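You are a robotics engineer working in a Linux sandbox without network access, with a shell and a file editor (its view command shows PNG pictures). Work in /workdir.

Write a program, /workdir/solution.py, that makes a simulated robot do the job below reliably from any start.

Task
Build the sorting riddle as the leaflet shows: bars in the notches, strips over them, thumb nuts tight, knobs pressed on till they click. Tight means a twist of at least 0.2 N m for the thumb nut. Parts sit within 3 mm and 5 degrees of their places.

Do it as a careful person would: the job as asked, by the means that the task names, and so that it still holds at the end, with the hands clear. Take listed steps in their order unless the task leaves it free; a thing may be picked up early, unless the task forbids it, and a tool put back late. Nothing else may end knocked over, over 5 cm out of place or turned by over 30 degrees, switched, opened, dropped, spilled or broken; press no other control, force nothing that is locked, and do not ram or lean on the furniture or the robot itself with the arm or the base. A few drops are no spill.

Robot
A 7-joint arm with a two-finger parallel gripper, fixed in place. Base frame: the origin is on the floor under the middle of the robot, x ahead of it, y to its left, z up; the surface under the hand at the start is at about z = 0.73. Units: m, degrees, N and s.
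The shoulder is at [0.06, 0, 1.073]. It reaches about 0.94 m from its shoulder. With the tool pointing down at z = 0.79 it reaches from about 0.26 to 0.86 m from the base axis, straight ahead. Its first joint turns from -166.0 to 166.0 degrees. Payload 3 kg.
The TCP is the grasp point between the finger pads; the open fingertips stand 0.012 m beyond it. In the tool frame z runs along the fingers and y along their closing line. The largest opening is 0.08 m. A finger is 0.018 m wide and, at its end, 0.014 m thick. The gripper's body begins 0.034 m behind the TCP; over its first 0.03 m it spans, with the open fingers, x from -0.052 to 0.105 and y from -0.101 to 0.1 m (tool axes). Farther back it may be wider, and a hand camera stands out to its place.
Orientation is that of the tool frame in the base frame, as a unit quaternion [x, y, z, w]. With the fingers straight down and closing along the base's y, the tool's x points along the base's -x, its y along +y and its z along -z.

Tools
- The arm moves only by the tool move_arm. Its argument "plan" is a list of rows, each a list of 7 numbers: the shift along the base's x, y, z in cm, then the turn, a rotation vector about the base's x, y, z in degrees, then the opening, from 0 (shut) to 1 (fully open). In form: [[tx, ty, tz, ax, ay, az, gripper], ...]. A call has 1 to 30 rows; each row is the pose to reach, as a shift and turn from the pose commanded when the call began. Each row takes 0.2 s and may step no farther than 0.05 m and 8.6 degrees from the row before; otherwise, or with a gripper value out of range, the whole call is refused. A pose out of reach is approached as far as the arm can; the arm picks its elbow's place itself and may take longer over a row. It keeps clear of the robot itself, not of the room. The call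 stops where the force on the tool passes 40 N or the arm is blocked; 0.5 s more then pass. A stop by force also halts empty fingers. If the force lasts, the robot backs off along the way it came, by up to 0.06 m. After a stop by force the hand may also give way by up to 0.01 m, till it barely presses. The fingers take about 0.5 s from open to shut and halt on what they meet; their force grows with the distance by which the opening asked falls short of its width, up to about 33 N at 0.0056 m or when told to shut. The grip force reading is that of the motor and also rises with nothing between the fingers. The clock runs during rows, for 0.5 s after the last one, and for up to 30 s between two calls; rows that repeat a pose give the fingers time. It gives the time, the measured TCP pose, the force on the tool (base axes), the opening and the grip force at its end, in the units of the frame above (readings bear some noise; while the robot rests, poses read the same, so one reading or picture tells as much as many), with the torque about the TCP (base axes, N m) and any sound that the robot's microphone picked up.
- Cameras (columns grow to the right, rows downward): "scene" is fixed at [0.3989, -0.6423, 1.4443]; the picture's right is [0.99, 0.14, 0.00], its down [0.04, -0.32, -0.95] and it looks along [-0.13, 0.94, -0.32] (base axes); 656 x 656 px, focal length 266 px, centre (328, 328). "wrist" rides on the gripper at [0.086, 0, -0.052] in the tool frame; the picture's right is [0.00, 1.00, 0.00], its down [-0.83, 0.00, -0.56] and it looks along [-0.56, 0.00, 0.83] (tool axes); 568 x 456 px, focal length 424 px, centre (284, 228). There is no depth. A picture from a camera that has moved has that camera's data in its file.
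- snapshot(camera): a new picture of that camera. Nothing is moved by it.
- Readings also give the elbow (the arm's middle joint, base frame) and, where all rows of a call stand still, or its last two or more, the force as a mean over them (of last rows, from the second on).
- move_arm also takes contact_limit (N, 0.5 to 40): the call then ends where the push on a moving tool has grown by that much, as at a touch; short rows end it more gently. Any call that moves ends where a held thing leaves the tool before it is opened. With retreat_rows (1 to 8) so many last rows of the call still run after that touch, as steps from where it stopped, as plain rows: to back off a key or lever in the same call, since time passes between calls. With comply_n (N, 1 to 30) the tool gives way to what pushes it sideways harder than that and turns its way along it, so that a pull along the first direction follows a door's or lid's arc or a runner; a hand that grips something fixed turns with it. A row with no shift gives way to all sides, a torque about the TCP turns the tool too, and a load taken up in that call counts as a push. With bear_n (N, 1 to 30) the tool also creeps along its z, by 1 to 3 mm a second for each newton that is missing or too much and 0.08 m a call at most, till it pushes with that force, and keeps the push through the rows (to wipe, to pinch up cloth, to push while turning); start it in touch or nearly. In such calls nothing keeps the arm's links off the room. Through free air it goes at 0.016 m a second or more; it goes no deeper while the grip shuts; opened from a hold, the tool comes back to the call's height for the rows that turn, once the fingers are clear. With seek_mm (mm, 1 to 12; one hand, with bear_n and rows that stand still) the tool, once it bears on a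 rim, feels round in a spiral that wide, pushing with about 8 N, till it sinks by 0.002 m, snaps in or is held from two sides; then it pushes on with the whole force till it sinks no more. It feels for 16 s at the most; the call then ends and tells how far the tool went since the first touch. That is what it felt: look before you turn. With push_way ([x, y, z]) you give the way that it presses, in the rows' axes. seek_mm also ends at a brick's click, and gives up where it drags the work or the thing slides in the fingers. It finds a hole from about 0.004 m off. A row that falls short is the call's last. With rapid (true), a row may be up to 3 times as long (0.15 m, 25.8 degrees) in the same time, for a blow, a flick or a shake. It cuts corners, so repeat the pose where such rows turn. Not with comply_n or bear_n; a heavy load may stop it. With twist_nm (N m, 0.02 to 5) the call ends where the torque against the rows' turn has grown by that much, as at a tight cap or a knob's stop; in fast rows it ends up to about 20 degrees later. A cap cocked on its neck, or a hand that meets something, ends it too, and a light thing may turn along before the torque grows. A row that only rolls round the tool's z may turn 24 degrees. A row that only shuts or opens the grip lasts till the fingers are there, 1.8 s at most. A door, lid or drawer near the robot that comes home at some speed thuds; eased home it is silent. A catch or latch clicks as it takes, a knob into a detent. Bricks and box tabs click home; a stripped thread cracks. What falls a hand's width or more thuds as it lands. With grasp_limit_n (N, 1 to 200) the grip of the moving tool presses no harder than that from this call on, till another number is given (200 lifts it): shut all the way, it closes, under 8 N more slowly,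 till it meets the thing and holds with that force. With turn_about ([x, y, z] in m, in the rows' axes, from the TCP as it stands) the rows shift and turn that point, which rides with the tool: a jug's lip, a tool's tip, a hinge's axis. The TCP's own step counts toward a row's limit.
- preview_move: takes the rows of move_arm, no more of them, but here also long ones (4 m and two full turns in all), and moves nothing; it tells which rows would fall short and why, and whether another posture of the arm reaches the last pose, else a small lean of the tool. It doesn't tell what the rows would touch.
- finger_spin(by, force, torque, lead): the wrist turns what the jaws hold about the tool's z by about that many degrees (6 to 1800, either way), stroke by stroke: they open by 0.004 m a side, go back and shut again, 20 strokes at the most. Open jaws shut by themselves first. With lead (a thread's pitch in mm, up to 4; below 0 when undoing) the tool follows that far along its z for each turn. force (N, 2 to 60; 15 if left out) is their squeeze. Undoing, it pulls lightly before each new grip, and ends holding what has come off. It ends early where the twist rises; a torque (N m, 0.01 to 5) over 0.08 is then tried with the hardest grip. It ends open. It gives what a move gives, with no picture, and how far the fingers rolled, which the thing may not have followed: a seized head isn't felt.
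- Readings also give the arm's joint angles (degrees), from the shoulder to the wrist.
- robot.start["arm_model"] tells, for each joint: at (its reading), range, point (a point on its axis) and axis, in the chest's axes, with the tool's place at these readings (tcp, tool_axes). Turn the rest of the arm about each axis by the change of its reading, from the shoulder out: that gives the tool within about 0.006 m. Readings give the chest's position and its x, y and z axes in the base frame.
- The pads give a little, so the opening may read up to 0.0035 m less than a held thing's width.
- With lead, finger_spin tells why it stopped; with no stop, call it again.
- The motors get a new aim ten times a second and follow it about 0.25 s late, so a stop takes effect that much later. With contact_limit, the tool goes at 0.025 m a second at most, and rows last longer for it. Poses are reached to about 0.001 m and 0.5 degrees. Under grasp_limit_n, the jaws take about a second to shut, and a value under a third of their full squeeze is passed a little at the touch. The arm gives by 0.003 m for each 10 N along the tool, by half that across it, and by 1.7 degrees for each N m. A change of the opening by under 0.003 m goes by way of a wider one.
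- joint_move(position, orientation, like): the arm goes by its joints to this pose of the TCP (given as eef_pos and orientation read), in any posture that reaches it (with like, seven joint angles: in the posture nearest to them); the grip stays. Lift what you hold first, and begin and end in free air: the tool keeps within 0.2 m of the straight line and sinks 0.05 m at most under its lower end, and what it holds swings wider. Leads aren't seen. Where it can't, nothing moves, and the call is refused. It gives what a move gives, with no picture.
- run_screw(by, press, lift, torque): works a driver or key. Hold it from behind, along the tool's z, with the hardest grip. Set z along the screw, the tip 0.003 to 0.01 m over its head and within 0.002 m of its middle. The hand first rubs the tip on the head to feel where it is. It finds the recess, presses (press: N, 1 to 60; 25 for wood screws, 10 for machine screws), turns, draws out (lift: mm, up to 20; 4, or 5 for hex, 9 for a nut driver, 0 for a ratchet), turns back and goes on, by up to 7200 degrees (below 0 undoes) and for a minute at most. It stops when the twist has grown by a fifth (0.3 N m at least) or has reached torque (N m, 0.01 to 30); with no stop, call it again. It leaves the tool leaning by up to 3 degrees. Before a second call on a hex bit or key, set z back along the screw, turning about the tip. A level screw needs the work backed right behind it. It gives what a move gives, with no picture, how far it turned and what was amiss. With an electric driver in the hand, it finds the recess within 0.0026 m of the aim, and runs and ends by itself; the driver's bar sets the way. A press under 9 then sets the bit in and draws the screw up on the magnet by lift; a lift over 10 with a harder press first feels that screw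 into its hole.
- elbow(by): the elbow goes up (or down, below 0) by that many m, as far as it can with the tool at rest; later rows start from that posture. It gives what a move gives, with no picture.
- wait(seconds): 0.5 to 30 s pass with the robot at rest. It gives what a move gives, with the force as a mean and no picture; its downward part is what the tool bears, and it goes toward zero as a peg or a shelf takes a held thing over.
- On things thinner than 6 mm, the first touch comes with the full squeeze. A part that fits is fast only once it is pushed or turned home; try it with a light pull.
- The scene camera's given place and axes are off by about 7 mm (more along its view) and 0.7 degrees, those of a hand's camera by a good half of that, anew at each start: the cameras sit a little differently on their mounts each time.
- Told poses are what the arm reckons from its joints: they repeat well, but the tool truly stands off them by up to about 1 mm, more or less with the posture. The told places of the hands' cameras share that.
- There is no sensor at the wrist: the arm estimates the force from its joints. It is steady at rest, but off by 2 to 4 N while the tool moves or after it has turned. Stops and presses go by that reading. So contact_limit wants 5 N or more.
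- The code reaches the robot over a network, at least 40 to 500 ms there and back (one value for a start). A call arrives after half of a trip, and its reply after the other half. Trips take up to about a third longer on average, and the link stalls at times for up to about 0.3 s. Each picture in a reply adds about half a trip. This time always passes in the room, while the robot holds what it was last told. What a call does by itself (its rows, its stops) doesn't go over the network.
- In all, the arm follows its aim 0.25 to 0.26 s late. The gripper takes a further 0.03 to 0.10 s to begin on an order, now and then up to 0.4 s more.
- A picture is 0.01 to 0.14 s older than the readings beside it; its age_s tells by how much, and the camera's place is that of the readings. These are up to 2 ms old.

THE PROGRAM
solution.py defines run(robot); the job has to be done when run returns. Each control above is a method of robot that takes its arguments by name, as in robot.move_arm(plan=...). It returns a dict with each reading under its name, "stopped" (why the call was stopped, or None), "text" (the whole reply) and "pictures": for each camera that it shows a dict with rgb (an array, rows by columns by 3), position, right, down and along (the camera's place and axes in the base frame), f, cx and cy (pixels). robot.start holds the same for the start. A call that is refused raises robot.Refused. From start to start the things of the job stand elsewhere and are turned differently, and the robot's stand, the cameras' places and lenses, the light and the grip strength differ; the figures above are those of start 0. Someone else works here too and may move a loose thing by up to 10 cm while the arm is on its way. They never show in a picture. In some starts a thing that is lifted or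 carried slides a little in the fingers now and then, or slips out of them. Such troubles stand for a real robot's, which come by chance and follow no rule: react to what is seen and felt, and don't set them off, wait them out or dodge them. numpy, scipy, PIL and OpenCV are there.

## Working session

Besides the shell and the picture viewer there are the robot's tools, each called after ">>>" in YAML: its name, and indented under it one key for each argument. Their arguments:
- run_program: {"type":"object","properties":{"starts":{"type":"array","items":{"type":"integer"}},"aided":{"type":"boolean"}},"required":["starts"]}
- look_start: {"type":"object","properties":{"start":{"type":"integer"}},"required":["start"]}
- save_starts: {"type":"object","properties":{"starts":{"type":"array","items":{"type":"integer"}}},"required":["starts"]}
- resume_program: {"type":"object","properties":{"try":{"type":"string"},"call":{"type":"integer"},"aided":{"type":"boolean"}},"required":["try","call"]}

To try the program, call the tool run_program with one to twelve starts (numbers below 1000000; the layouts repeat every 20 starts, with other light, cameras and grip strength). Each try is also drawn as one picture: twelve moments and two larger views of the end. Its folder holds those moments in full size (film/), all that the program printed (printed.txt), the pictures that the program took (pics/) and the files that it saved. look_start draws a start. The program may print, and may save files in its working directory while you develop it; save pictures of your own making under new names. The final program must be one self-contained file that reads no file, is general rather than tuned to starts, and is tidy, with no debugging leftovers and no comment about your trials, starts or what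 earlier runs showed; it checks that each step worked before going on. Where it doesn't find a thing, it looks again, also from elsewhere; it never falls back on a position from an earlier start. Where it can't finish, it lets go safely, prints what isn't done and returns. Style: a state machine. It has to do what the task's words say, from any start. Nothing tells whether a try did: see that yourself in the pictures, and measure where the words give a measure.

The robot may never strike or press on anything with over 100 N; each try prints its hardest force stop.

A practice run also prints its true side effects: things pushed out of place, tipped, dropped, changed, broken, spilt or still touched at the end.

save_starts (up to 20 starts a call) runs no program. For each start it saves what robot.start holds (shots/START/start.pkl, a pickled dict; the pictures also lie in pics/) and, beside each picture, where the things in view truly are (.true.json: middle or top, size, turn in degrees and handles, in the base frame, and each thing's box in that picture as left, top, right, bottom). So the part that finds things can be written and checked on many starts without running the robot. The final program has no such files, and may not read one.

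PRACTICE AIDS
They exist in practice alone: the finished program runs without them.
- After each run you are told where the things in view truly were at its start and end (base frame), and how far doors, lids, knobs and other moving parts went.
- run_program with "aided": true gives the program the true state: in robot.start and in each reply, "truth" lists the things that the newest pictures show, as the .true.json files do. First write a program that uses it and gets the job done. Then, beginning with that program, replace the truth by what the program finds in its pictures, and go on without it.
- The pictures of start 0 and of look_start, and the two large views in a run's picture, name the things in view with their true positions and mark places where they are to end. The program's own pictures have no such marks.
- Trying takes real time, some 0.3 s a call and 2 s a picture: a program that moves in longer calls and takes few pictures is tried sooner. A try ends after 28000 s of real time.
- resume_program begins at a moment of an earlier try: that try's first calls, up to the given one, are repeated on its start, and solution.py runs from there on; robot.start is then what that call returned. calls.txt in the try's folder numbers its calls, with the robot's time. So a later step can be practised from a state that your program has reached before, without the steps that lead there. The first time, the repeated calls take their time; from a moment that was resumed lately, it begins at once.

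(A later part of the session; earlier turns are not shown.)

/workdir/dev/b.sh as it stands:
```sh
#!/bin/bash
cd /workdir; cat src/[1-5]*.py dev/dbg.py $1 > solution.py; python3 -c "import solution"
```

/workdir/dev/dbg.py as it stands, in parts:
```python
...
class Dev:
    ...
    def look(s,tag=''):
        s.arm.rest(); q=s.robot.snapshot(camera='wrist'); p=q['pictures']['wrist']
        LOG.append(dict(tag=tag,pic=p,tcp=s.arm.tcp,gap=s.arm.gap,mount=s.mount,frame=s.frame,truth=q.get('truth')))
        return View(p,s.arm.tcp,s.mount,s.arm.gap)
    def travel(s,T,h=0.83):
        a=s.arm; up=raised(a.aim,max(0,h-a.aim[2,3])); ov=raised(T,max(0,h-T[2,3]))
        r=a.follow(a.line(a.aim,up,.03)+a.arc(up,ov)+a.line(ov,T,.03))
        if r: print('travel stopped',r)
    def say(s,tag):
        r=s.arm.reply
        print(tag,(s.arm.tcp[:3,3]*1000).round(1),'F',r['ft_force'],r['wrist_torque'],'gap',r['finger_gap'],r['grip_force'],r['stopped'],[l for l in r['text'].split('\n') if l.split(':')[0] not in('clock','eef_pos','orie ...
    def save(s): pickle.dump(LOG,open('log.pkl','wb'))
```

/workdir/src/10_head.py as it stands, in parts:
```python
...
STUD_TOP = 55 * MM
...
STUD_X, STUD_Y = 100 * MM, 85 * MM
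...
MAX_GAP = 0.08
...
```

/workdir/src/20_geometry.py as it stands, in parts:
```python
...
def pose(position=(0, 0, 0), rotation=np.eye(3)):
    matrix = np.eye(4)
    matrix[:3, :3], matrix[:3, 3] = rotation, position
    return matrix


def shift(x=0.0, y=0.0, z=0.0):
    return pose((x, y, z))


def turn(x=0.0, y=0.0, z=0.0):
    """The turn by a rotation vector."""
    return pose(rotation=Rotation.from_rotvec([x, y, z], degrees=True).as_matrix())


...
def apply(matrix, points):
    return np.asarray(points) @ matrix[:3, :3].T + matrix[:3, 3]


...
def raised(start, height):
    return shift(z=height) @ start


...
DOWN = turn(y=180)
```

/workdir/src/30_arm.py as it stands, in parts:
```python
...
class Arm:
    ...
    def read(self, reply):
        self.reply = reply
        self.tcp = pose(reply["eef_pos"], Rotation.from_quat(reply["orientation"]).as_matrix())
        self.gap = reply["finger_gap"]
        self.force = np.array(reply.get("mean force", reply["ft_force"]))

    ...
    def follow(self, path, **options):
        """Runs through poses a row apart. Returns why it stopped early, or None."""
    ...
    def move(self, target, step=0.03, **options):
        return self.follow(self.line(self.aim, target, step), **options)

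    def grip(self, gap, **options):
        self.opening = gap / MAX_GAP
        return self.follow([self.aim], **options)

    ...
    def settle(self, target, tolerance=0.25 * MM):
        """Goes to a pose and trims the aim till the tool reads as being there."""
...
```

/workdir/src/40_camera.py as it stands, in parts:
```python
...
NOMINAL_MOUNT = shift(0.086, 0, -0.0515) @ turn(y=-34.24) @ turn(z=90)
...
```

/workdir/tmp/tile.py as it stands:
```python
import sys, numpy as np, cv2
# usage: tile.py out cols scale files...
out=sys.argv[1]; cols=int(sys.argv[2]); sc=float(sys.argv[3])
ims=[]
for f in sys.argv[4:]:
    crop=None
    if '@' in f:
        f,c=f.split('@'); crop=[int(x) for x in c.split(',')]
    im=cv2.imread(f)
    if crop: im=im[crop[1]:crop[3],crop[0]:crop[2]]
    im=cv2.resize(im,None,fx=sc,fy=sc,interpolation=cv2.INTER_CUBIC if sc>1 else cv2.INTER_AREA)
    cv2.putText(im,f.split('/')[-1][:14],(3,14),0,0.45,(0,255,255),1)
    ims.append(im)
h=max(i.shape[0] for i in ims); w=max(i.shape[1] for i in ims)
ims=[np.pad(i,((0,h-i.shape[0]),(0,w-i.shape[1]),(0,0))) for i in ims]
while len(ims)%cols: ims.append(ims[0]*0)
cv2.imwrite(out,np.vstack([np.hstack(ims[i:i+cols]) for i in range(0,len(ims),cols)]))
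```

View /workdir/tmp/a.png

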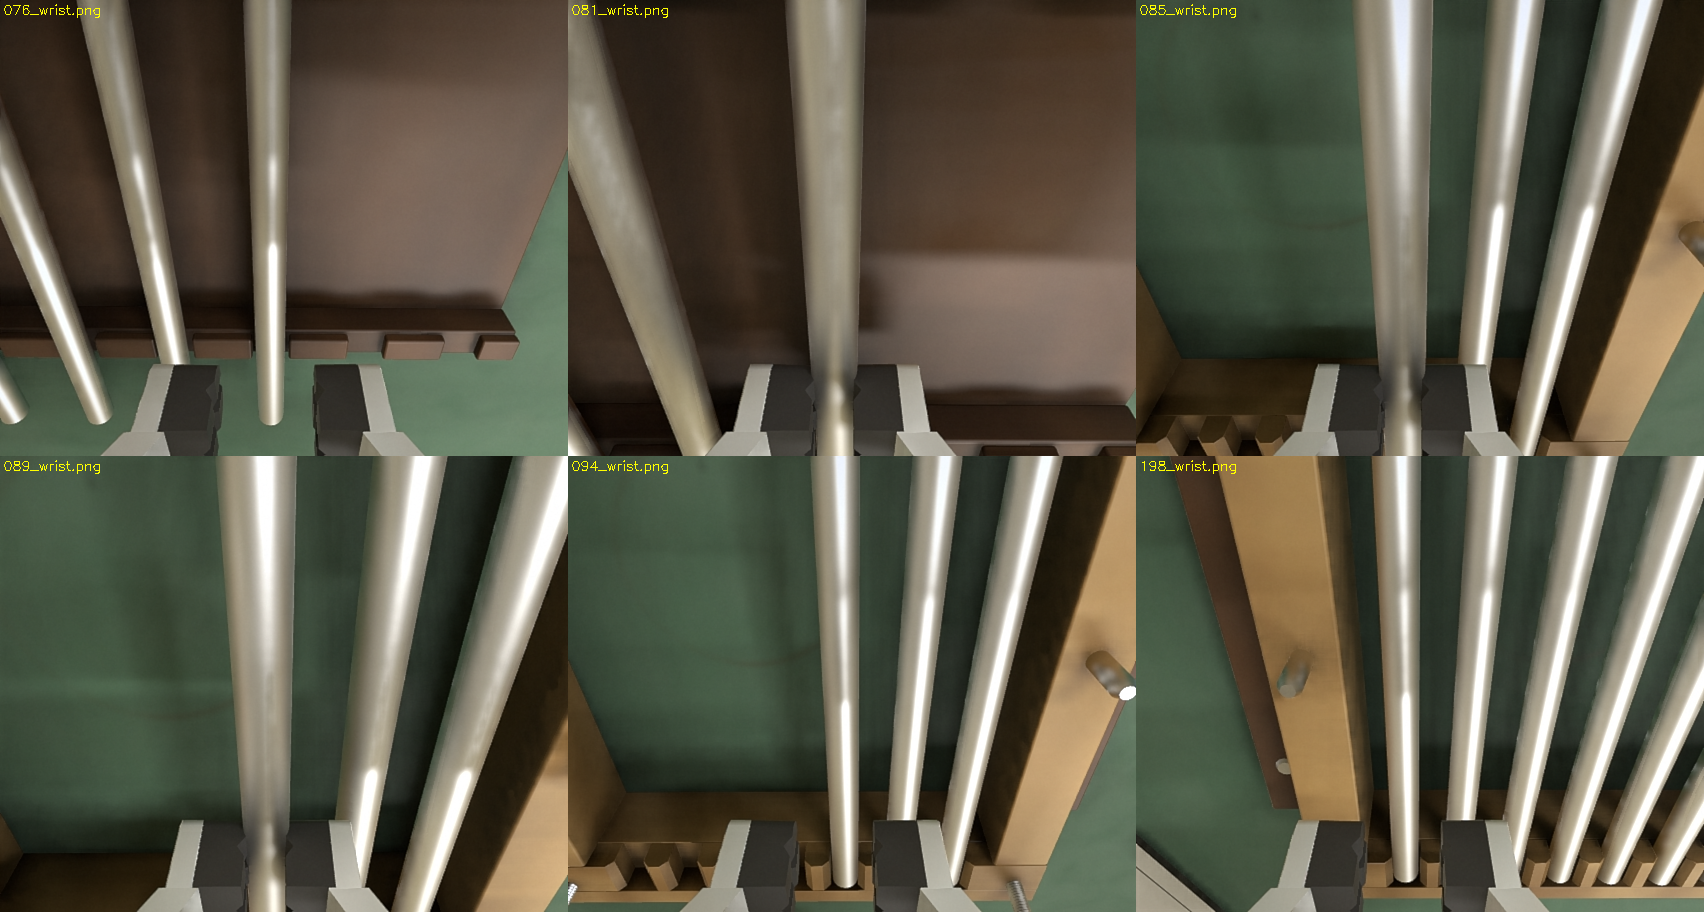

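>>> resume_program:
  try: "008_start1"
  call: 170

```text
start 1: the program ran to its end; ended at 256 s after 50 calls; force stops 0; side effects: none; picture: runs/009_start1/film.png
truly, at the start (base frame, m): aluminium bar middle [0.501, 0.175, 0.753], turned 0.0 degrees; aluminium bar middle [0.534, 0.178, 0.753], turned 0.0 degrees; aluminium bar middle [0.568, 0.182, 0.753], turned 0.0 degrees; aluminium bar middle [0.602, 0.185, 0.753], turned 0.0 degrees; aluminium bar middle [0.636, 0.189, 0.753], turned 0.0 degrees; aluminium bar middle [0.67, 0.192, 0.753], turned 0.0 degrees; aluminium bar middle [0.704, 0.196, 0.753], turned 0.0 degrees; clamp strip middle [0.405, -0.078, 0.735], turned 69.0 degrees; clamp strip middle [0.489, -0.528, 0.735], turned 38.0 degrees; thumb nut middle [0.768, -0.271, 0.737], turned 20.0 degrees; thumb nut middle [0.789, -0.331, 0.737], turned 106.0 degrees; thumb nut middle [0.479, -0.246, 0.737], turned 22.0 degrees; thumb nut middle [0.453, -0.412, 0.737], turned 3.0 degrees; red knob middle [0.742, -0.431, 0.747], turned -162.0 degrees; red knob middle [0.567, -0.289, 0.747], turned -118.0 degrees; riddle frame middle [0.618, -0.12, 0.757], turned -90.0 degrees
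truly, at the end (base frame, m): aluminium bar middle [0.559, -0.119, 0.761], turned 0.0 degrees; aluminium bar middle [0.579, -0.119, 0.761], turned 0.0 degrees; aluminium bar middle [0.599, -0.119, 0.761], turned 0.0 degrees; aluminium bar middle [0.619, -0.12, 0.761], turned 0.0 degrees; aluminium bar middle [0.639, -0.12, 0.76], turned 0.0 degrees; aluminium bar middle [0.659, -0.12, 0.761], turned 180.0 degrees; aluminium bar middle [0.679, -0.12, 0.76], turned 90.0 degrees; clamp strip middle [0.619, -0.02, 0.771], turned 180.0 degrees; clamp strip middle [0.619, -0.219, 0.771], turned 0.0 degrees; thumb nut middle [0.768, -0.271, 0.737], turned 20.0 degrees; thumb nut middle [0.789, -0.331, 0.737], turned 106.0 degrees; thumb nut middle [0.479, -0.246, 0.737], turned 22.0 degrees; thumb nut middle [0.453, -0.412, 0.737], turned 3.0 degrees; red knob middle [0.742, -0.431, 0.747], turned -162.0 degrees; red knob middle [0.567, -0.289, 0.747], turned -118.0 degrees; riddle frame middle [0.619, -0.12, 0.757], turned -90.0 degrees
closed [412.3 -59.3 744.4] F [-0.5, -1.2, -0.9] [0.12, -0.27, 0.18] gap 0.0232 26.0 None []
over [598.4 -20.4 804.5] F [1.4, 0.1, -4.1] [-0.19, 0.05, -0.04] gap 0.0232 26.2 None []
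strip over frame [-0.0051  0.3931 -0.7486 -0.3074] 0.20958083832335328
down [599.4 -20.  780.3] F [1.2, 0.3, 1.8] [-0.01, -0.13, 0.03] gap 0.0232 26.1 stopped in row 8: the force on the tool changed by as much as was asked; the commanded pose now lies on the row's line, as far along as the tool got []
open [599.3 -20.  780.3] F [0.9, 0.4, 1.2] [-0.02, -0.18, -0.02] gap 0.0403 0.1 None []
closed [ 472.5 -540.4  743.7] F [-1.3, -0.3, 0.3] [0.1, -0.08, -0.03] gap 0.0232 26.1 None []
over [ 597.8 -219.8  804.4] F [-1.9, 0.6, 1.8] [-0.02, -0.16, -0.05] gap 0.0232 25.7 None []
strip over frame [-0.5972  0.3245 -0.8216  0.0542] 0.24277456647398843
down [ 598.4 -219.6  779.9] F [0.3, -0.3, 0.9] [-0.18, 0.08, 0.27] gap 0.0232 26.2 stopped in row 9: the force on the tool changed by as much as was asked; the commanded pose now lies on the row's line, as far along as the tool got []
open [ 598.4 -219.6  779.9] F [0.4, -0.3, -0.1] [-0.13, 0.26, 0.22] gap 0.0403 0.0 None []
```

```bash
cd /workdir; cat > dev/e5.py <<'E'
def run(robot):
    M=NOMINAL_MOUNT@shift(.0033,-.00095,.0012)@turn(-.07,.33,-.17)
    F=shift(.6185,-.1197,.7305)@turn(z=-90)
    d=Dev(robot,M,F); a=d.arm
    for k,((x,y,yaw),(sx,sy),pyaw,err) in enumerate((((.479,-.246,-45),(1,-1),-90,0),((.453,-.412,0),(-1,-1),90,.0012))):
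        B=shift(x,y,.73)@turn(z=yaw)
        G=shift(0,0,.015)@DOWN
        a.opening=.55; d.travel(B@G@shift(z=-.04)); d.look('nut hover')
        a.move(B@G,contact_limit=8); a.grip(0); d.say('closed'); d.look('nut closed')
        S=pose(apply(F,[sx*STUD_X+err,sy*STUD_Y,STUD_TOP]))@turn(z=pyaw)@G
        d.travel(raised(S,.01),.84); d.look('nut over')
        a.settle(raised(S,.004)); a.move(raised(S,-.006),step=.001,contact_limit=5); d.say('down'); d.look('nut down')
        if k==1:
            a.read(robot.move_arm(plan=[[0,0,0,0,0,0,0]]*3,bear_n=6,seek_mm=3)); a.aim=a.tcp; d.say('seek')
        for i in range(5):
            a.read(robot.finger_spin(by=1080,lead=1.0,torque=0.35)); a.aim=a.tcp; d.say('spin'); print(a.reply['joint angles'],a.reply['clock']); a.opening=a.gap/MAX_GAP;  d.look('nut spun')
            if i==0: print(a.reply.keys())
            if a.tcp[2,3]<.7915 and i>1: break
        a.grip(.04); a.move(raised(a.aim,.04)); d.look('nut done')
    d.save()
E
dev/b.sh dev/e5.py; tail -1 runs/009_start1/calls.txt
```

```text
220 256.3 s snapshot
```

>>> resume_program:
  try: "009_start1"
  call: 219

```text
start 1: the program ran to its end; ended at 639 s after 75 calls; force stops 0; side effects: none; picture: runs/010_start1/film.png
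truly, at the start (base frame, m): aluminium bar middle [0.501, 0.175, 0.753], turned 0.0 degrees; aluminium bar middle [0.534, 0.178, 0.753], turned 0.0 degrees; aluminium bar middle [0.568, 0.182, 0.753], turned 0.0 degrees; aluminium bar middle [0.602, 0.185, 0.753], turned 0.0 degrees; aluminium bar middle [0.636, 0.189, 0.753], turned 0.0 degrees; aluminium bar middle [0.67, 0.192, 0.753], turned 0.0 degrees; aluminium bar middle [0.704, 0.196, 0.753], turned 0.0 degrees; clamp strip middle [0.405, -0.078, 0.735], turned 69.0 degrees; clamp strip middle [0.489, -0.528, 0.735], turned 38.0 degrees; thumb nut middle [0.768, -0.271, 0.737], turned 20.0 degrees; thumb nut middle [0.789, -0.331, 0.737], turned 106.0 degrees; thumb nut middle [0.479, -0.246, 0.737], turned 22.0 degrees; thumb nut middle [0.453, -0.412, 0.737], turned 3.0 degrees; red knob middle [0.742, -0.431, 0.747], turned -162.0 degrees; red knob middle [0.567, -0.289, 0.747], turned -118.0 degrees; riddle frame middle [0.618, -0.12, 0.757], turned -90.0 degrees
truly, at the end (base frame, m): aluminium bar middle [0.558, -0.12, 0.76], turned 0.0 degrees; aluminium bar middle [0.578, -0.119, 0.76], turned 0.0 degrees; aluminium bar middle [0.598, -0.12, 0.76], turned 0.0 degrees; aluminium bar middle [0.618, -0.12, 0.76], turned 0.0 degrees; aluminium bar middle [0.638, -0.12, 0.76], turned 0.0 degrees; aluminium bar middle [0.658, -0.12, 0.761], turned 0.0 degrees; aluminium bar middle [0.677, -0.121, 0.761], turned 0.0 degrees; clamp strip middle [0.618, -0.02, 0.771], turned 180.0 degrees; clamp strip middle [0.618, -0.219, 0.771], turned 0.0 degrees; thumb nut middle [0.768, -0.271, 0.737], turned 20.0 degrees; thumb nut middle [0.789, -0.331, 0.737], turned 106.0 degrees; thumb nut middle [0.453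, -0.29, 0.737], turned 30.0 degrees; thumb nut middle [0.533, -0.019, 0.783], turned 59.0 degrees; red knob middle [0.742, -0.431, 0.747], turned -162.0 degrees; red knob middle [0.567, -0.289, 0.747], turned -118.0 degrees; riddle frame middle [0.618, -0.119, 0.757], turned -90.0 degrees
aws are shut, and hold nothing ['fingers rolled: 0.0', 'strokes: 0']
[3.9, 28.0, -25.7, 130.9, 27.4, 26.0, 45.8] 282.1
spin [ 533.5 -219.2  797. ] F [1.1, -0.2, -0.3] [-0.11, -0.04, -0.01] gap 0.0 19.9 the jaws are shut, and hold nothing ['fingers rolled: 0.0', 'strokes: 0']
[3.9, 28.0, -25.7, 130.9, 27.4, 26.0, 45.8] 285.5
spin [ 533.5 -219.2  797. ] F [1.3, -0.3, 0.1] [-0.14, -0.02, 0.01] gap 0.0 20.3 the jaws are shut, and hold nothing ['fingers rolled: 0.0', 'strokes: 0']
[3.9, 28.0, -25.7, 130.9, 27.4, 26.0, 45.8] 288.9
spin [ 533.5 -219.2  797. ] F [0.8, -0.3, 0.0] [-0.13, -0.06, -0.01] gap 0.0 20.3 the jaws are shut, and hold nothing ['fingers rolled: 0.0', 'strokes: 0']
[3.9, 28.0, -25.7, 130.9, 27.4, 26.0, 45.8] 292.2
closed [ 453.1 -412.3  744.5] F [-1.1, 0.2, 1.4] [-0.31, -0.2, -0.17] gap 0.0255 26.8 None []
down [533.4 -21.4 799.6] F [-0.5, 0.1, 0.9] [-0.04, 0.14, 0.13] gap 0.0255 26.1 stopped in row 8: the force on the tool changed by as much as was asked; the commanded pose now lies on the row's line, as far along as the tool got []
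seek [531.8 -18.6 796.6] F [0.1, 0.3, 0.9] [0.13, 0.16, -0.11] gap 0.0255 25.8 stopped in row 3: it sank and bears again, or is held from two sides; the commanded pose is now the measured one ['the tool went since the first touch: [-0.0017, 0.0026, -0.003]']
spin [531.7 -21.  793.3] F [-5.9, 0.1, 5.5] [0.31, -0.61, -0.11] gap 0.0407 0.1 None ['fingers rolled: 1080.0', 'strokes: 7']
[22.0, 22.3, -20.9, 140.4, 20.7, 20.7, 73.9] 387.7
dict_keys(['stopped', 'text', 'clock', 'eef_pos', 'orientation', 'ft_force', 'mean force', 'wrist_torque', 'finger_gap', 'grip_force', 'joint angles', 'elbow', 'chest position', 'chest axes', 'pictures'])
spin [531.8 -21.1 792.5] F [-5.8, 1.0, 5.9] [0.38, -0.82, -0.04] gap 0.0407 0.1 None ['fingers rolled: 950.0', 'strokes: 6']
[30.3, 24.3, -28.3, 139.3, 29.6, 23.2, 117.7] 449.4
spin [533.1 -20.1 792.7] F [-2.3, 0.2, 1.3] [0.23, -0.21, -0.09] gap 0.0407 0.1 the twist at the wrist rose to the torque asked for ['fingers rolled: 797.0', 'strokes: 8']
[-5.2, 20.8, 2.3, 140.5, -2.1, 20.0, -18.5] 531.9
spin [532.  -21.1 793.4] F [-6.1, 0.3, 7.7] [0.4, -0.66, 0.04] gap 0.0407 0.1 None ['fingers rolled: 880.0', 'strokes: 6']
[30.1, 24.0, -28.0, 139.6, 29.5, 22.6, 119.3] 595.5
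spin [533.4 -19.1 794.7] F [-2.4, 0.2, 2.3] [0.27, -0.24, -0.05] gap 0.0433 0.1 the twist at the wrist rose to the torque asked for ['fingers rolled: 267.0', 'strokes: 4']
[-3.1, 20.5, 0.7, 140.5, -1.0, 20.5, -11.6] 633.9
```

```bash
cd /workdir/runs/010_start1; head -4 printed.txt | cut -c1-250; cd pics; W=($(ls *wrist.png)); echo ${W[@]}; python3 /workdir/tmp/tile.py /workdir/tmp/a.png 4 0.85 ${W[1]} ${W[2]} ${W[3]} ${W[12]} ${W[13]} ${W[14]} ${W[15]} ${W[20]}; head -30 ../calls.txt | tail -5; grep -n "" ../calls.txt | sed -n 218,234p
```

```text
closed [ 479.4 -246.5  748.4] F [-0.1, -0.4, -0.9] [0.0, 0.01, -0.18] gap 0.0 20.7 None []
down [ 533.4 -219.2  797. ] F [0.8, -0.1, 1.0] [-0.13, -0.02, -0.02] gap 0.0 20.7 stopped in row 10: the force on the tool changed by as much as was asked; the commanded pose now lies on the row's line, as far along as the tool got []
spin [ 533.5 -219.2  797. ] F [1.2, -0.1, 0.0] [-0.13, -0.05, -0.02] gap 0.0 20.3 the jaws are shut, and hold nothing ['fingers rolled: 0.0', 'strokes: 0']
[3.9, 28.0, -25.7, 130.9, 27.4, 26.0, 45.8] 278.8
257_wrist.png 261_wrist.png 264_wrist.png 273_wrist.png 276_wrist.png 279_wrist.png 282_wrist.png 286_wrist.png 289_wrist.png 293_wrist.png 296_wrist.png 301_wrist.png 304_wrist.png 312_wrist.png 318_wrist.png 322_wrist.png 326_wrist.png 330_wrist.png 334_wrist.png 338_wrist.png
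26 41.6 s move_arm
27 42.5 s move_arm
28 43.4 s move_arm
29 44.2 s move_arm
30 45.0 s move_arm
218:218 255.1 s move_arm
219:219 256.2 s wait
220:220 258.6 s move_arm
221:221 259.7 s wait
222:222 259.8 s snapshot
223:223 262.3 s move_arm
224:224 263.3 s move_arm
225:225 264.4 s wait
226:226 264.5 s snapshot
227:227 267.4 s move_arm
228:228 268.5 s wait
229:229 268.6 s snapshot
230:230 269.5 s move_arm
231:231 270.3 s move_arm
232:232 271.1 s move_arm
233:233 271.9 s move_arm
234:234 272.7 s move_arm
```

View /workdir/tmp/a.png

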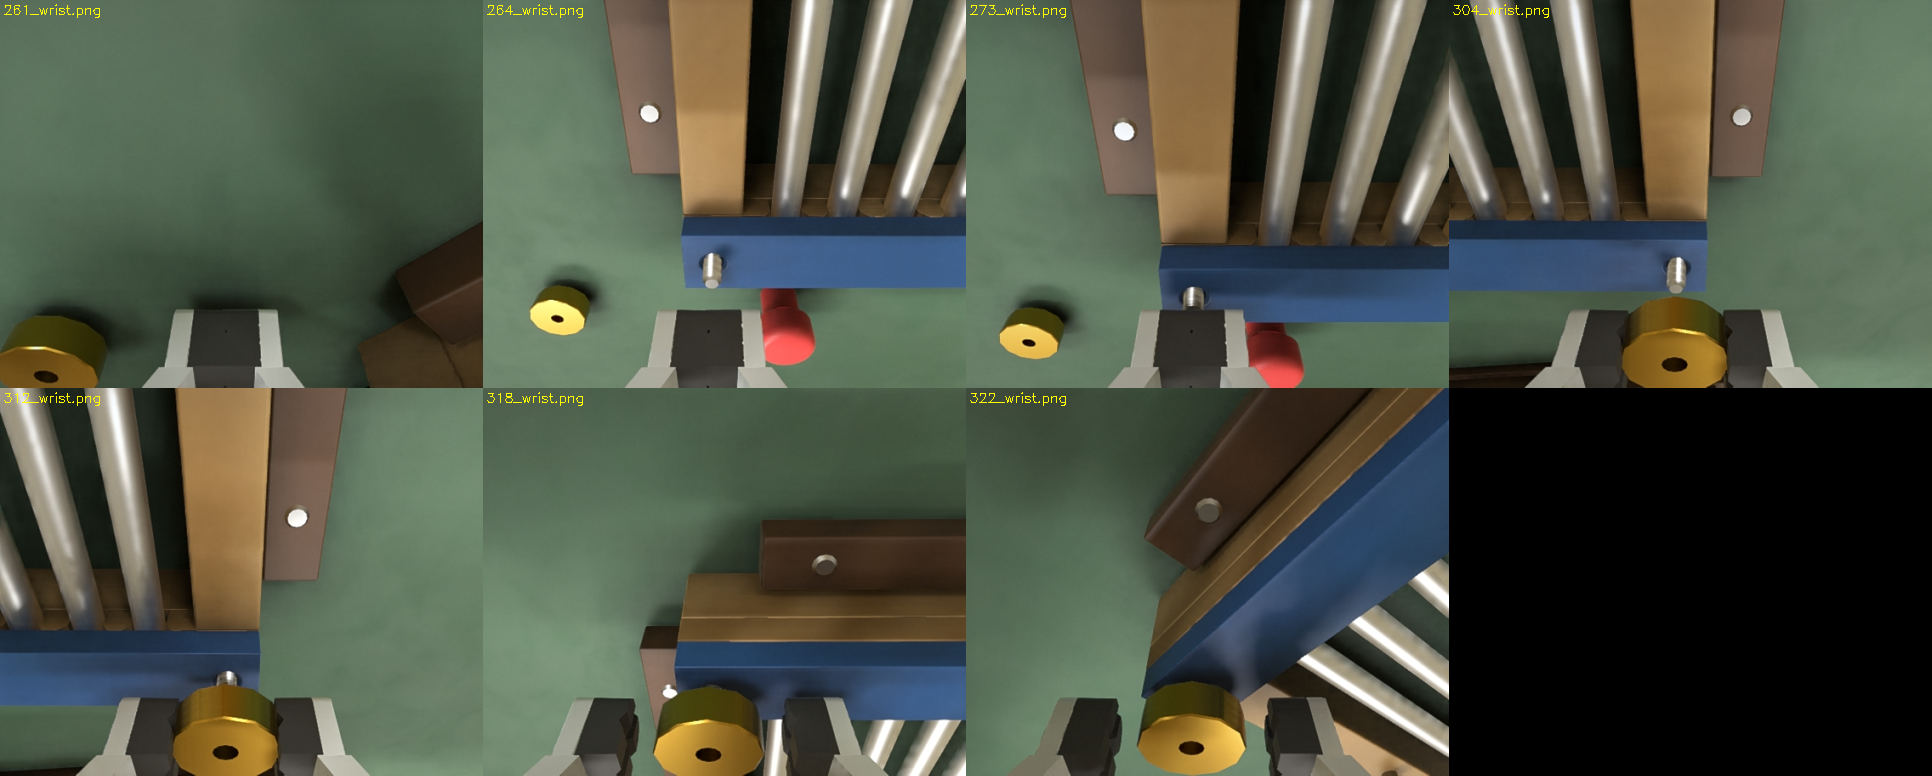

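```bash
cd /workdir; python3 tmp/tile.py tmp/a.png 2 0.8 runs/010_start1/pics/257_wrist.png runs/010_start1/pics/296_wrist.png; grep -n -B1 -A3 finger_spin runs/010_start1/calls.txt | sed -n 20,34p; cat > dev/e6.py <<'E'
def run(robot):
    M=NOMINAL_MOUNT@shift(.0033,-.00095,.0012)@turn(-.07,.33,-.17)
    F=shift(.6185,-.1197,.7305)@turn(z=-90)
    d=Dev(robot,M,F); a=d.arm; t0=time.time()
    def nut(x,y):
        T=[t for t in robot.snapshot(camera='wrist')['truth'] if t['name']=='thumb nut']
        t=min(T,key=lambda t:np.hypot(t['centre'][0]-x,t['centre'][1]-y)); return t['centre'],t['yaw'],t['tilt']
    x,y,yaw,sx,sy,pyaw=.453,-.412,0,-1,-1,90
    B=shift(x,y,.73)@turn(z=yaw); G=shift(0,0,.015)@DOWN
    a.opening=.55; d.travel(B@G@shift(z=-.04)); d.look('nut hover'); print(nut(x,y))
    a.move(B@G,contact_limit=8); a.grip(0); d.say('closed'); d.look('nut closed')
    S=pose(apply(F,[sx*STUD_X,sy*STUD_Y,STUD_TOP]))@turn(z=pyaw)@G
    d.travel(raised(S,.01),.84); d.look('nut over')
    a.settle(raised(S,.004)); a.move(raised(S,-.006),step=.001,contact_limit=5); d.say('down'); d.look('nut down'); print(nut(*S[:2,3]))
    def stroke(angle,drop,**k):
        n=int(abs(angle)/22.5+.99); s=a.aim
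        return a.follow([raised(s,-drop*i/n)@turn(z=angle*i/n) for i in range(1,n+1)],**k)
    a.ROWS_PER_CALL=7
    for i in range(17):
        r=stroke(150,.00042,twist_nm=0.25); d.say('stroke %d'%i); print('   ',nut(*S[:2,3]),a.reply['clock'],round(time.time()-t0))
        if r: break
        a.grip(.034); stroke(-150,0); a.grip(0)
    for i in range(8):
        stroke(4,0); d.say('more'); print('   ',nut(*S[:2,3]))
    a.grip(.04); a.move(raised(a.aim,.04)); d.look('nut done')
    d.save()
E
dev/b.sh dev/e6.py
```

```text
276:276 387.7 s finger_spin
277-277 388.8 s wait
278-278 388.9 s snapshot
279:279 449.4 s finger_spin
280-280 450.5 s wait
281-281 450.6 s snapshot
282:282 531.9 s finger_spin
283-283 533.0 s wait
284-284 533.1 s snapshot
285:285 595.5 s finger_spin
286-286 596.7 s wait
287-287 596.8 s snapshot
288:288 633.9 s finger_spin
289-289 635.0 s wait
290-290 635.1 s snapshot
```

View /workdir/tmp/a.png

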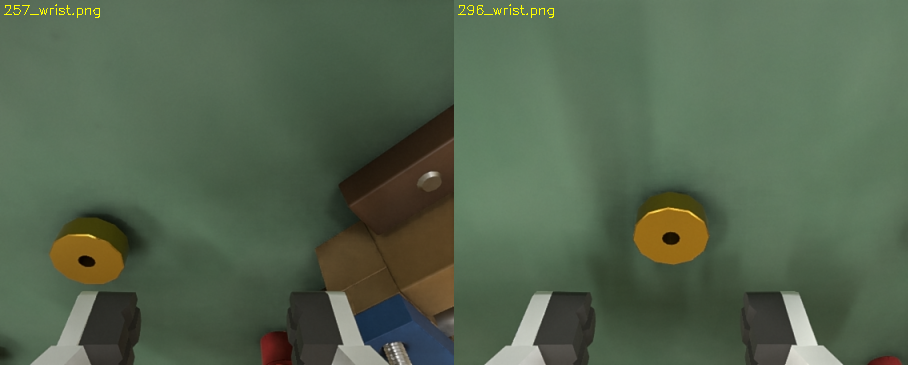

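>>> resume_program:
  try: "009_start1"
  call: 219
  aided: true

```text
start 1: the program ran to its end; ended at 311 s after 57 calls; force stops 1, the hardest at 40 N; side effects: none; picture: runs/011_start1/film.png
truly, at the start (base frame, m): aluminium bar middle [0.501, 0.175, 0.753], turned 0.0 degrees; aluminium bar middle [0.534, 0.178, 0.753], turned 0.0 degrees; aluminium bar middle [0.568, 0.182, 0.753], turned 0.0 degrees; aluminium bar middle [0.602, 0.185, 0.753], turned 0.0 degrees; aluminium bar middle [0.636, 0.189, 0.753], turned 0.0 degrees; aluminium bar middle [0.67, 0.192, 0.753], turned 0.0 degrees; aluminium bar middle [0.704, 0.196, 0.753], turned 0.0 degrees; clamp strip middle [0.405, -0.078, 0.735], turned 69.0 degrees; clamp strip middle [0.489, -0.528, 0.735], turned 38.0 degrees; thumb nut middle [0.768, -0.271, 0.737], turned 20.0 degrees; thumb nut middle [0.789, -0.331, 0.737], turned 106.0 degrees; thumb nut middle [0.479, -0.246, 0.737], turned 22.0 degrees; thumb nut middle [0.453, -0.412, 0.737], turned 3.0 degrees; red knob middle [0.742, -0.431, 0.747], turned -162.0 degrees; red knob middle [0.567, -0.289, 0.747], turned -118.0 degrees; riddle frame middle [0.618, -0.12, 0.757], turned -90.0 degrees
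truly, at the end (base frame, m): aluminium bar middle [0.558, -0.12, 0.76], turned 0.0 degrees; aluminium bar middle [0.579, -0.119, 0.761], turned 0.0 degrees; aluminium bar middle [0.599, -0.119, 0.761], turned 0.0 degrees; aluminium bar middle [0.619, -0.12, 0.761], turned 0.0 degrees; aluminium bar middle [0.639, -0.12, 0.761], turned 0.0 degrees; aluminium bar middle [0.659, -0.12, 0.761], turned -180.0 degrees; aluminium bar middle [0.679, -0.121, 0.761], turned 0.0 degrees; clamp strip middle [0.619, -0.02, 0.771], turned -180.0 degrees; clamp strip middle [0.619, -0.22, 0.771], turned 0.0 degrees; thumb nut middle [0.768, -0.271, 0.737], turned 20.0 degrees; thumb nut middle [0.789, -0.331, 0.737], turned 106.0 degrees; thumb nut middle [0.479, -0.246, 0.737], turned 22.0 degrees; thumb nut middle [0.427, -0.457, 0.737], turned -2.0 degrees; red knob middle [0.742, -0.431, 0.747], turned -162.0 degrees; red knob middle [0.567, -0.289, 0.747], turned -118.0 degrees; riddle frame middle [0.619, -0.12, 0.757], turned -90.0 degrees
([0.427, -0.457, 0.737], -2.0, 0)
closed [ 452.7 -412.3  744.9] F [0.5, -0.8, 0.4] [-0.02, 0.14, 0.01] gap 0.0 20.2 None []
down [533.3 -20.1 797.2] F [-0.2, 0.0, -0.3] [0.08, -0.16, -0.14] gap 0.0 20.7 stopped in row 11: the force on the tool changed by as much as was asked; the commanded pose now lies on the row's line, as far along as the tool got []
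([0.479, -0.246, 0.737], 22.0, 0)
stroke 0 [533.9 -20.5 797.1] F [-3.2, 0.9, 6.2] [0.19, -0.29, 0.11] gap 0.0 20.2 None []
    ([0.479, -0.246, 0.737], 22.0, 0) 280.8 22
stroke 1 [533.9 -20.8 797. ] F [-4.9, 0.8, 8.2] [0.09, -0.59, 0.01] gap 0.0 20.5 None []
    ([0.479, -0.246, 0.737], 22.0, 0) 287.0 31
stroke 2 [533.4 -20.2 797.2] F [-6.2, -1.2, 8.3] [0.4, -0.45, 0.04] gap 0.0 20.0 None []
    ([0.479, -0.246, 0.737], 22.0, 0) 293.1 40
stroke 3 [534.1 -20.2 797.1] F [-3.2, 0.0, 4.1] [0.13, -0.32, 0.15] gap 0.0 20.5 stopped in row 7: the force on the tool passed its limit at 40 N (the readings are from after the stop); the commanded pose is now the measured one ['stops so far: 1, the hardest at 40 N']
    ([0.479, -0.246, 0.737], 22.0, 0) 299.6 51
more [534.5 -19.8 797.1] F [-3.1, 0.2, 3.4] [0.31, -0.32, 0.18] gap 0.0 20.2 None ['stops so far: 1, the hardest at 40 N']
    ([0.479, -0.246, 0.737], 22.0, 0)
more [534.3 -20.3 797.2] F [-4.3, 0.3, 3.5] [0.04, -0.48, 0.03] gap 0.0 20.5 None ['stops so far: 1, the hardest at 40 N']
    ([0.479, -0.246, 0.737], 22.0, 0)
more [534.4 -20.7 797.3] F [-4.0, 1.1, 3.3] [-0.07, -0.44, -0.22] gap 0.0 20.2 None ['stops so far: 1, the hardest at 40 N']
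    ([0.479, -0.246, 0.737], 22.0, 0)
more [534.4 -20.5 797.3] F [-4.9, 1.2, 3.7] [-0.01, -0.64, -0.03] gap 0.0 20.3 None ['stops so far: 1, the hardest at 40 N']
    ([0.479, -0.246, 0.737], 22.0, 0)
more [534.3 -20.8 797.4] F [-4.3, 0.0, 3.9] [0.06, -0.62, 0.04] gap 0.0 20.0 None ['stops so far: 1, the hardest at 40 N']
    ([0.479, -0.246, 0.737], 22.0, 0)
more [534.3 -20.8 797.1] F [-6.0, 1.5, 5.0] [0.03, -0.75, 0.21] gap 0.0 20.3 None ['stops so far: 1, the hardest at 40 N']
    ([0.479, -0.246, 0.737], 22.0, 0)
more [534.7 -20.3 797. ] F [-4.9, 0.3, 5.4] [-0.01, -0.72, -0.06] gap 0.0 20.2 None ['stops so far: 1, the hardest at 40 N']
    ([0.479, -0.246, 0.737], 22.0, 0)
more [534.5 -20.5 797.1] F [-4.6, -0.3, 4.7] [0.13, -0.45, -0.09] gap 0.0 20.7 None ['stops so far: 1, the hardest at 40 N']
    ([0.479, -0.246, 0.737], 22.0, 0)
```

```bash
cd /workdir; R=$(ls -d runs/*|tail -1); head -44 $R/printed.txt | cut -c1-200
```

```text
([0.427, -0.457, 0.737], -2.0, 0)
closed [ 452.7 -412.3  744.9] F [0.5, -0.8, 0.4] [-0.02, 0.14, 0.01] gap 0.0 20.2 None []
down [533.3 -20.1 797.2] F [-0.2, 0.0, -0.3] [0.08, -0.16, -0.14] gap 0.0 20.7 stopped in row 11: the force on the tool changed by as much as was asked; the commanded pose now lies on the row's line, 
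([0.479, -0.246, 0.737], 22.0, 0)
stroke 0 [533.9 -20.5 797.1] F [-3.2, 0.9, 6.2] [0.19, -0.29, 0.11] gap 0.0 20.2 None []
    ([0.479, -0.246, 0.737], 22.0, 0) 280.8 22
stroke 1 [533.9 -20.8 797. ] F [-4.9, 0.8, 8.2] [0.09, -0.59, 0.01] gap 0.0 20.5 None []
    ([0.479, -0.246, 0.737], 22.0, 0) 287.0 31
stroke 2 [533.4 -20.2 797.2] F [-6.2, -1.2, 8.3] [0.4, -0.45, 0.04] gap 0.0 20.0 None []
    ([0.479, -0.246, 0.737], 22.0, 0) 293.1 40
stroke 3 [534.1 -20.2 797.1] F [-3.2, 0.0, 4.1] [0.13, -0.32, 0.15] gap 0.0 20.5 stopped in row 7: the force on the tool passed its limit at 40 N (the readings are from after the stop); the commanded 
    ([0.479, -0.246, 0.737], 22.0, 0) 299.6 51
more [534.5 -19.8 797.1] F [-3.1, 0.2, 3.4] [0.31, -0.32, 0.18] gap 0.0 20.2 None ['stops so far: 1, the hardest at 40 N']
    ([0.479, -0.246, 0.737], 22.0, 0)
more [534.3 -20.3 797.2] F [-4.3, 0.3, 3.5] [0.04, -0.48, 0.03] gap 0.0 20.5 None ['stops so far: 1, the hardest at 40 N']
    ([0.479, -0.246, 0.737], 22.0, 0)
more [534.4 -20.7 797.3] F [-4.0, 1.1, 3.3] [-0.07, -0.44, -0.22] gap 0.0 20.2 None ['stops so far: 1, the hardest at 40 N']
    ([0.479, -0.246, 0.737], 22.0, 0)
more [534.4 -20.5 797.3] F [-4.9, 1.2, 3.7] [-0.01, -0.64, -0.03] gap 0.0 20.3 None ['stops so far: 1, the hardest at 40 N']
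    ([0.479, -0.246, 0.737], 22.0, 0)
more [534.3 -20.8 797.4] F [-4.3, 0.0, 3.9] [0.06, -0.62, 0.04] gap 0.0 20.0 None ['stops so far: 1, the hardest at 40 N']
    ([0.479, -0.246, 0.737], 22.0, 0)
more [534.3 -20.8 797.1] F [-6.0, 1.5, 5.0] [0.03, -0.75, 0.21] gap 0.0 20.3 None ['stops so far: 1, the hardest at 40 N']
    ([0.479, -0.246, 0.737], 22.0, 0)
more [534.7 -20.3 797. ] F [-4.9, 0.3, 5.4] [-0.01, -0.72, -0.06] gap 0.0 20.2 None ['stops so far: 1, the hardest at 40 N']
    ([0.479, -0.246, 0.737], 22.0, 0)
more [534.5 -20.5 797.1] F [-4.6, -0.3, 4.7] [0.13, -0.45, -0.09] gap 0.0 20.7 None ['stops so far: 1, the hardest at 40 N']
    ([0.479, -0.246, 0.737], 22.0, 0)
```

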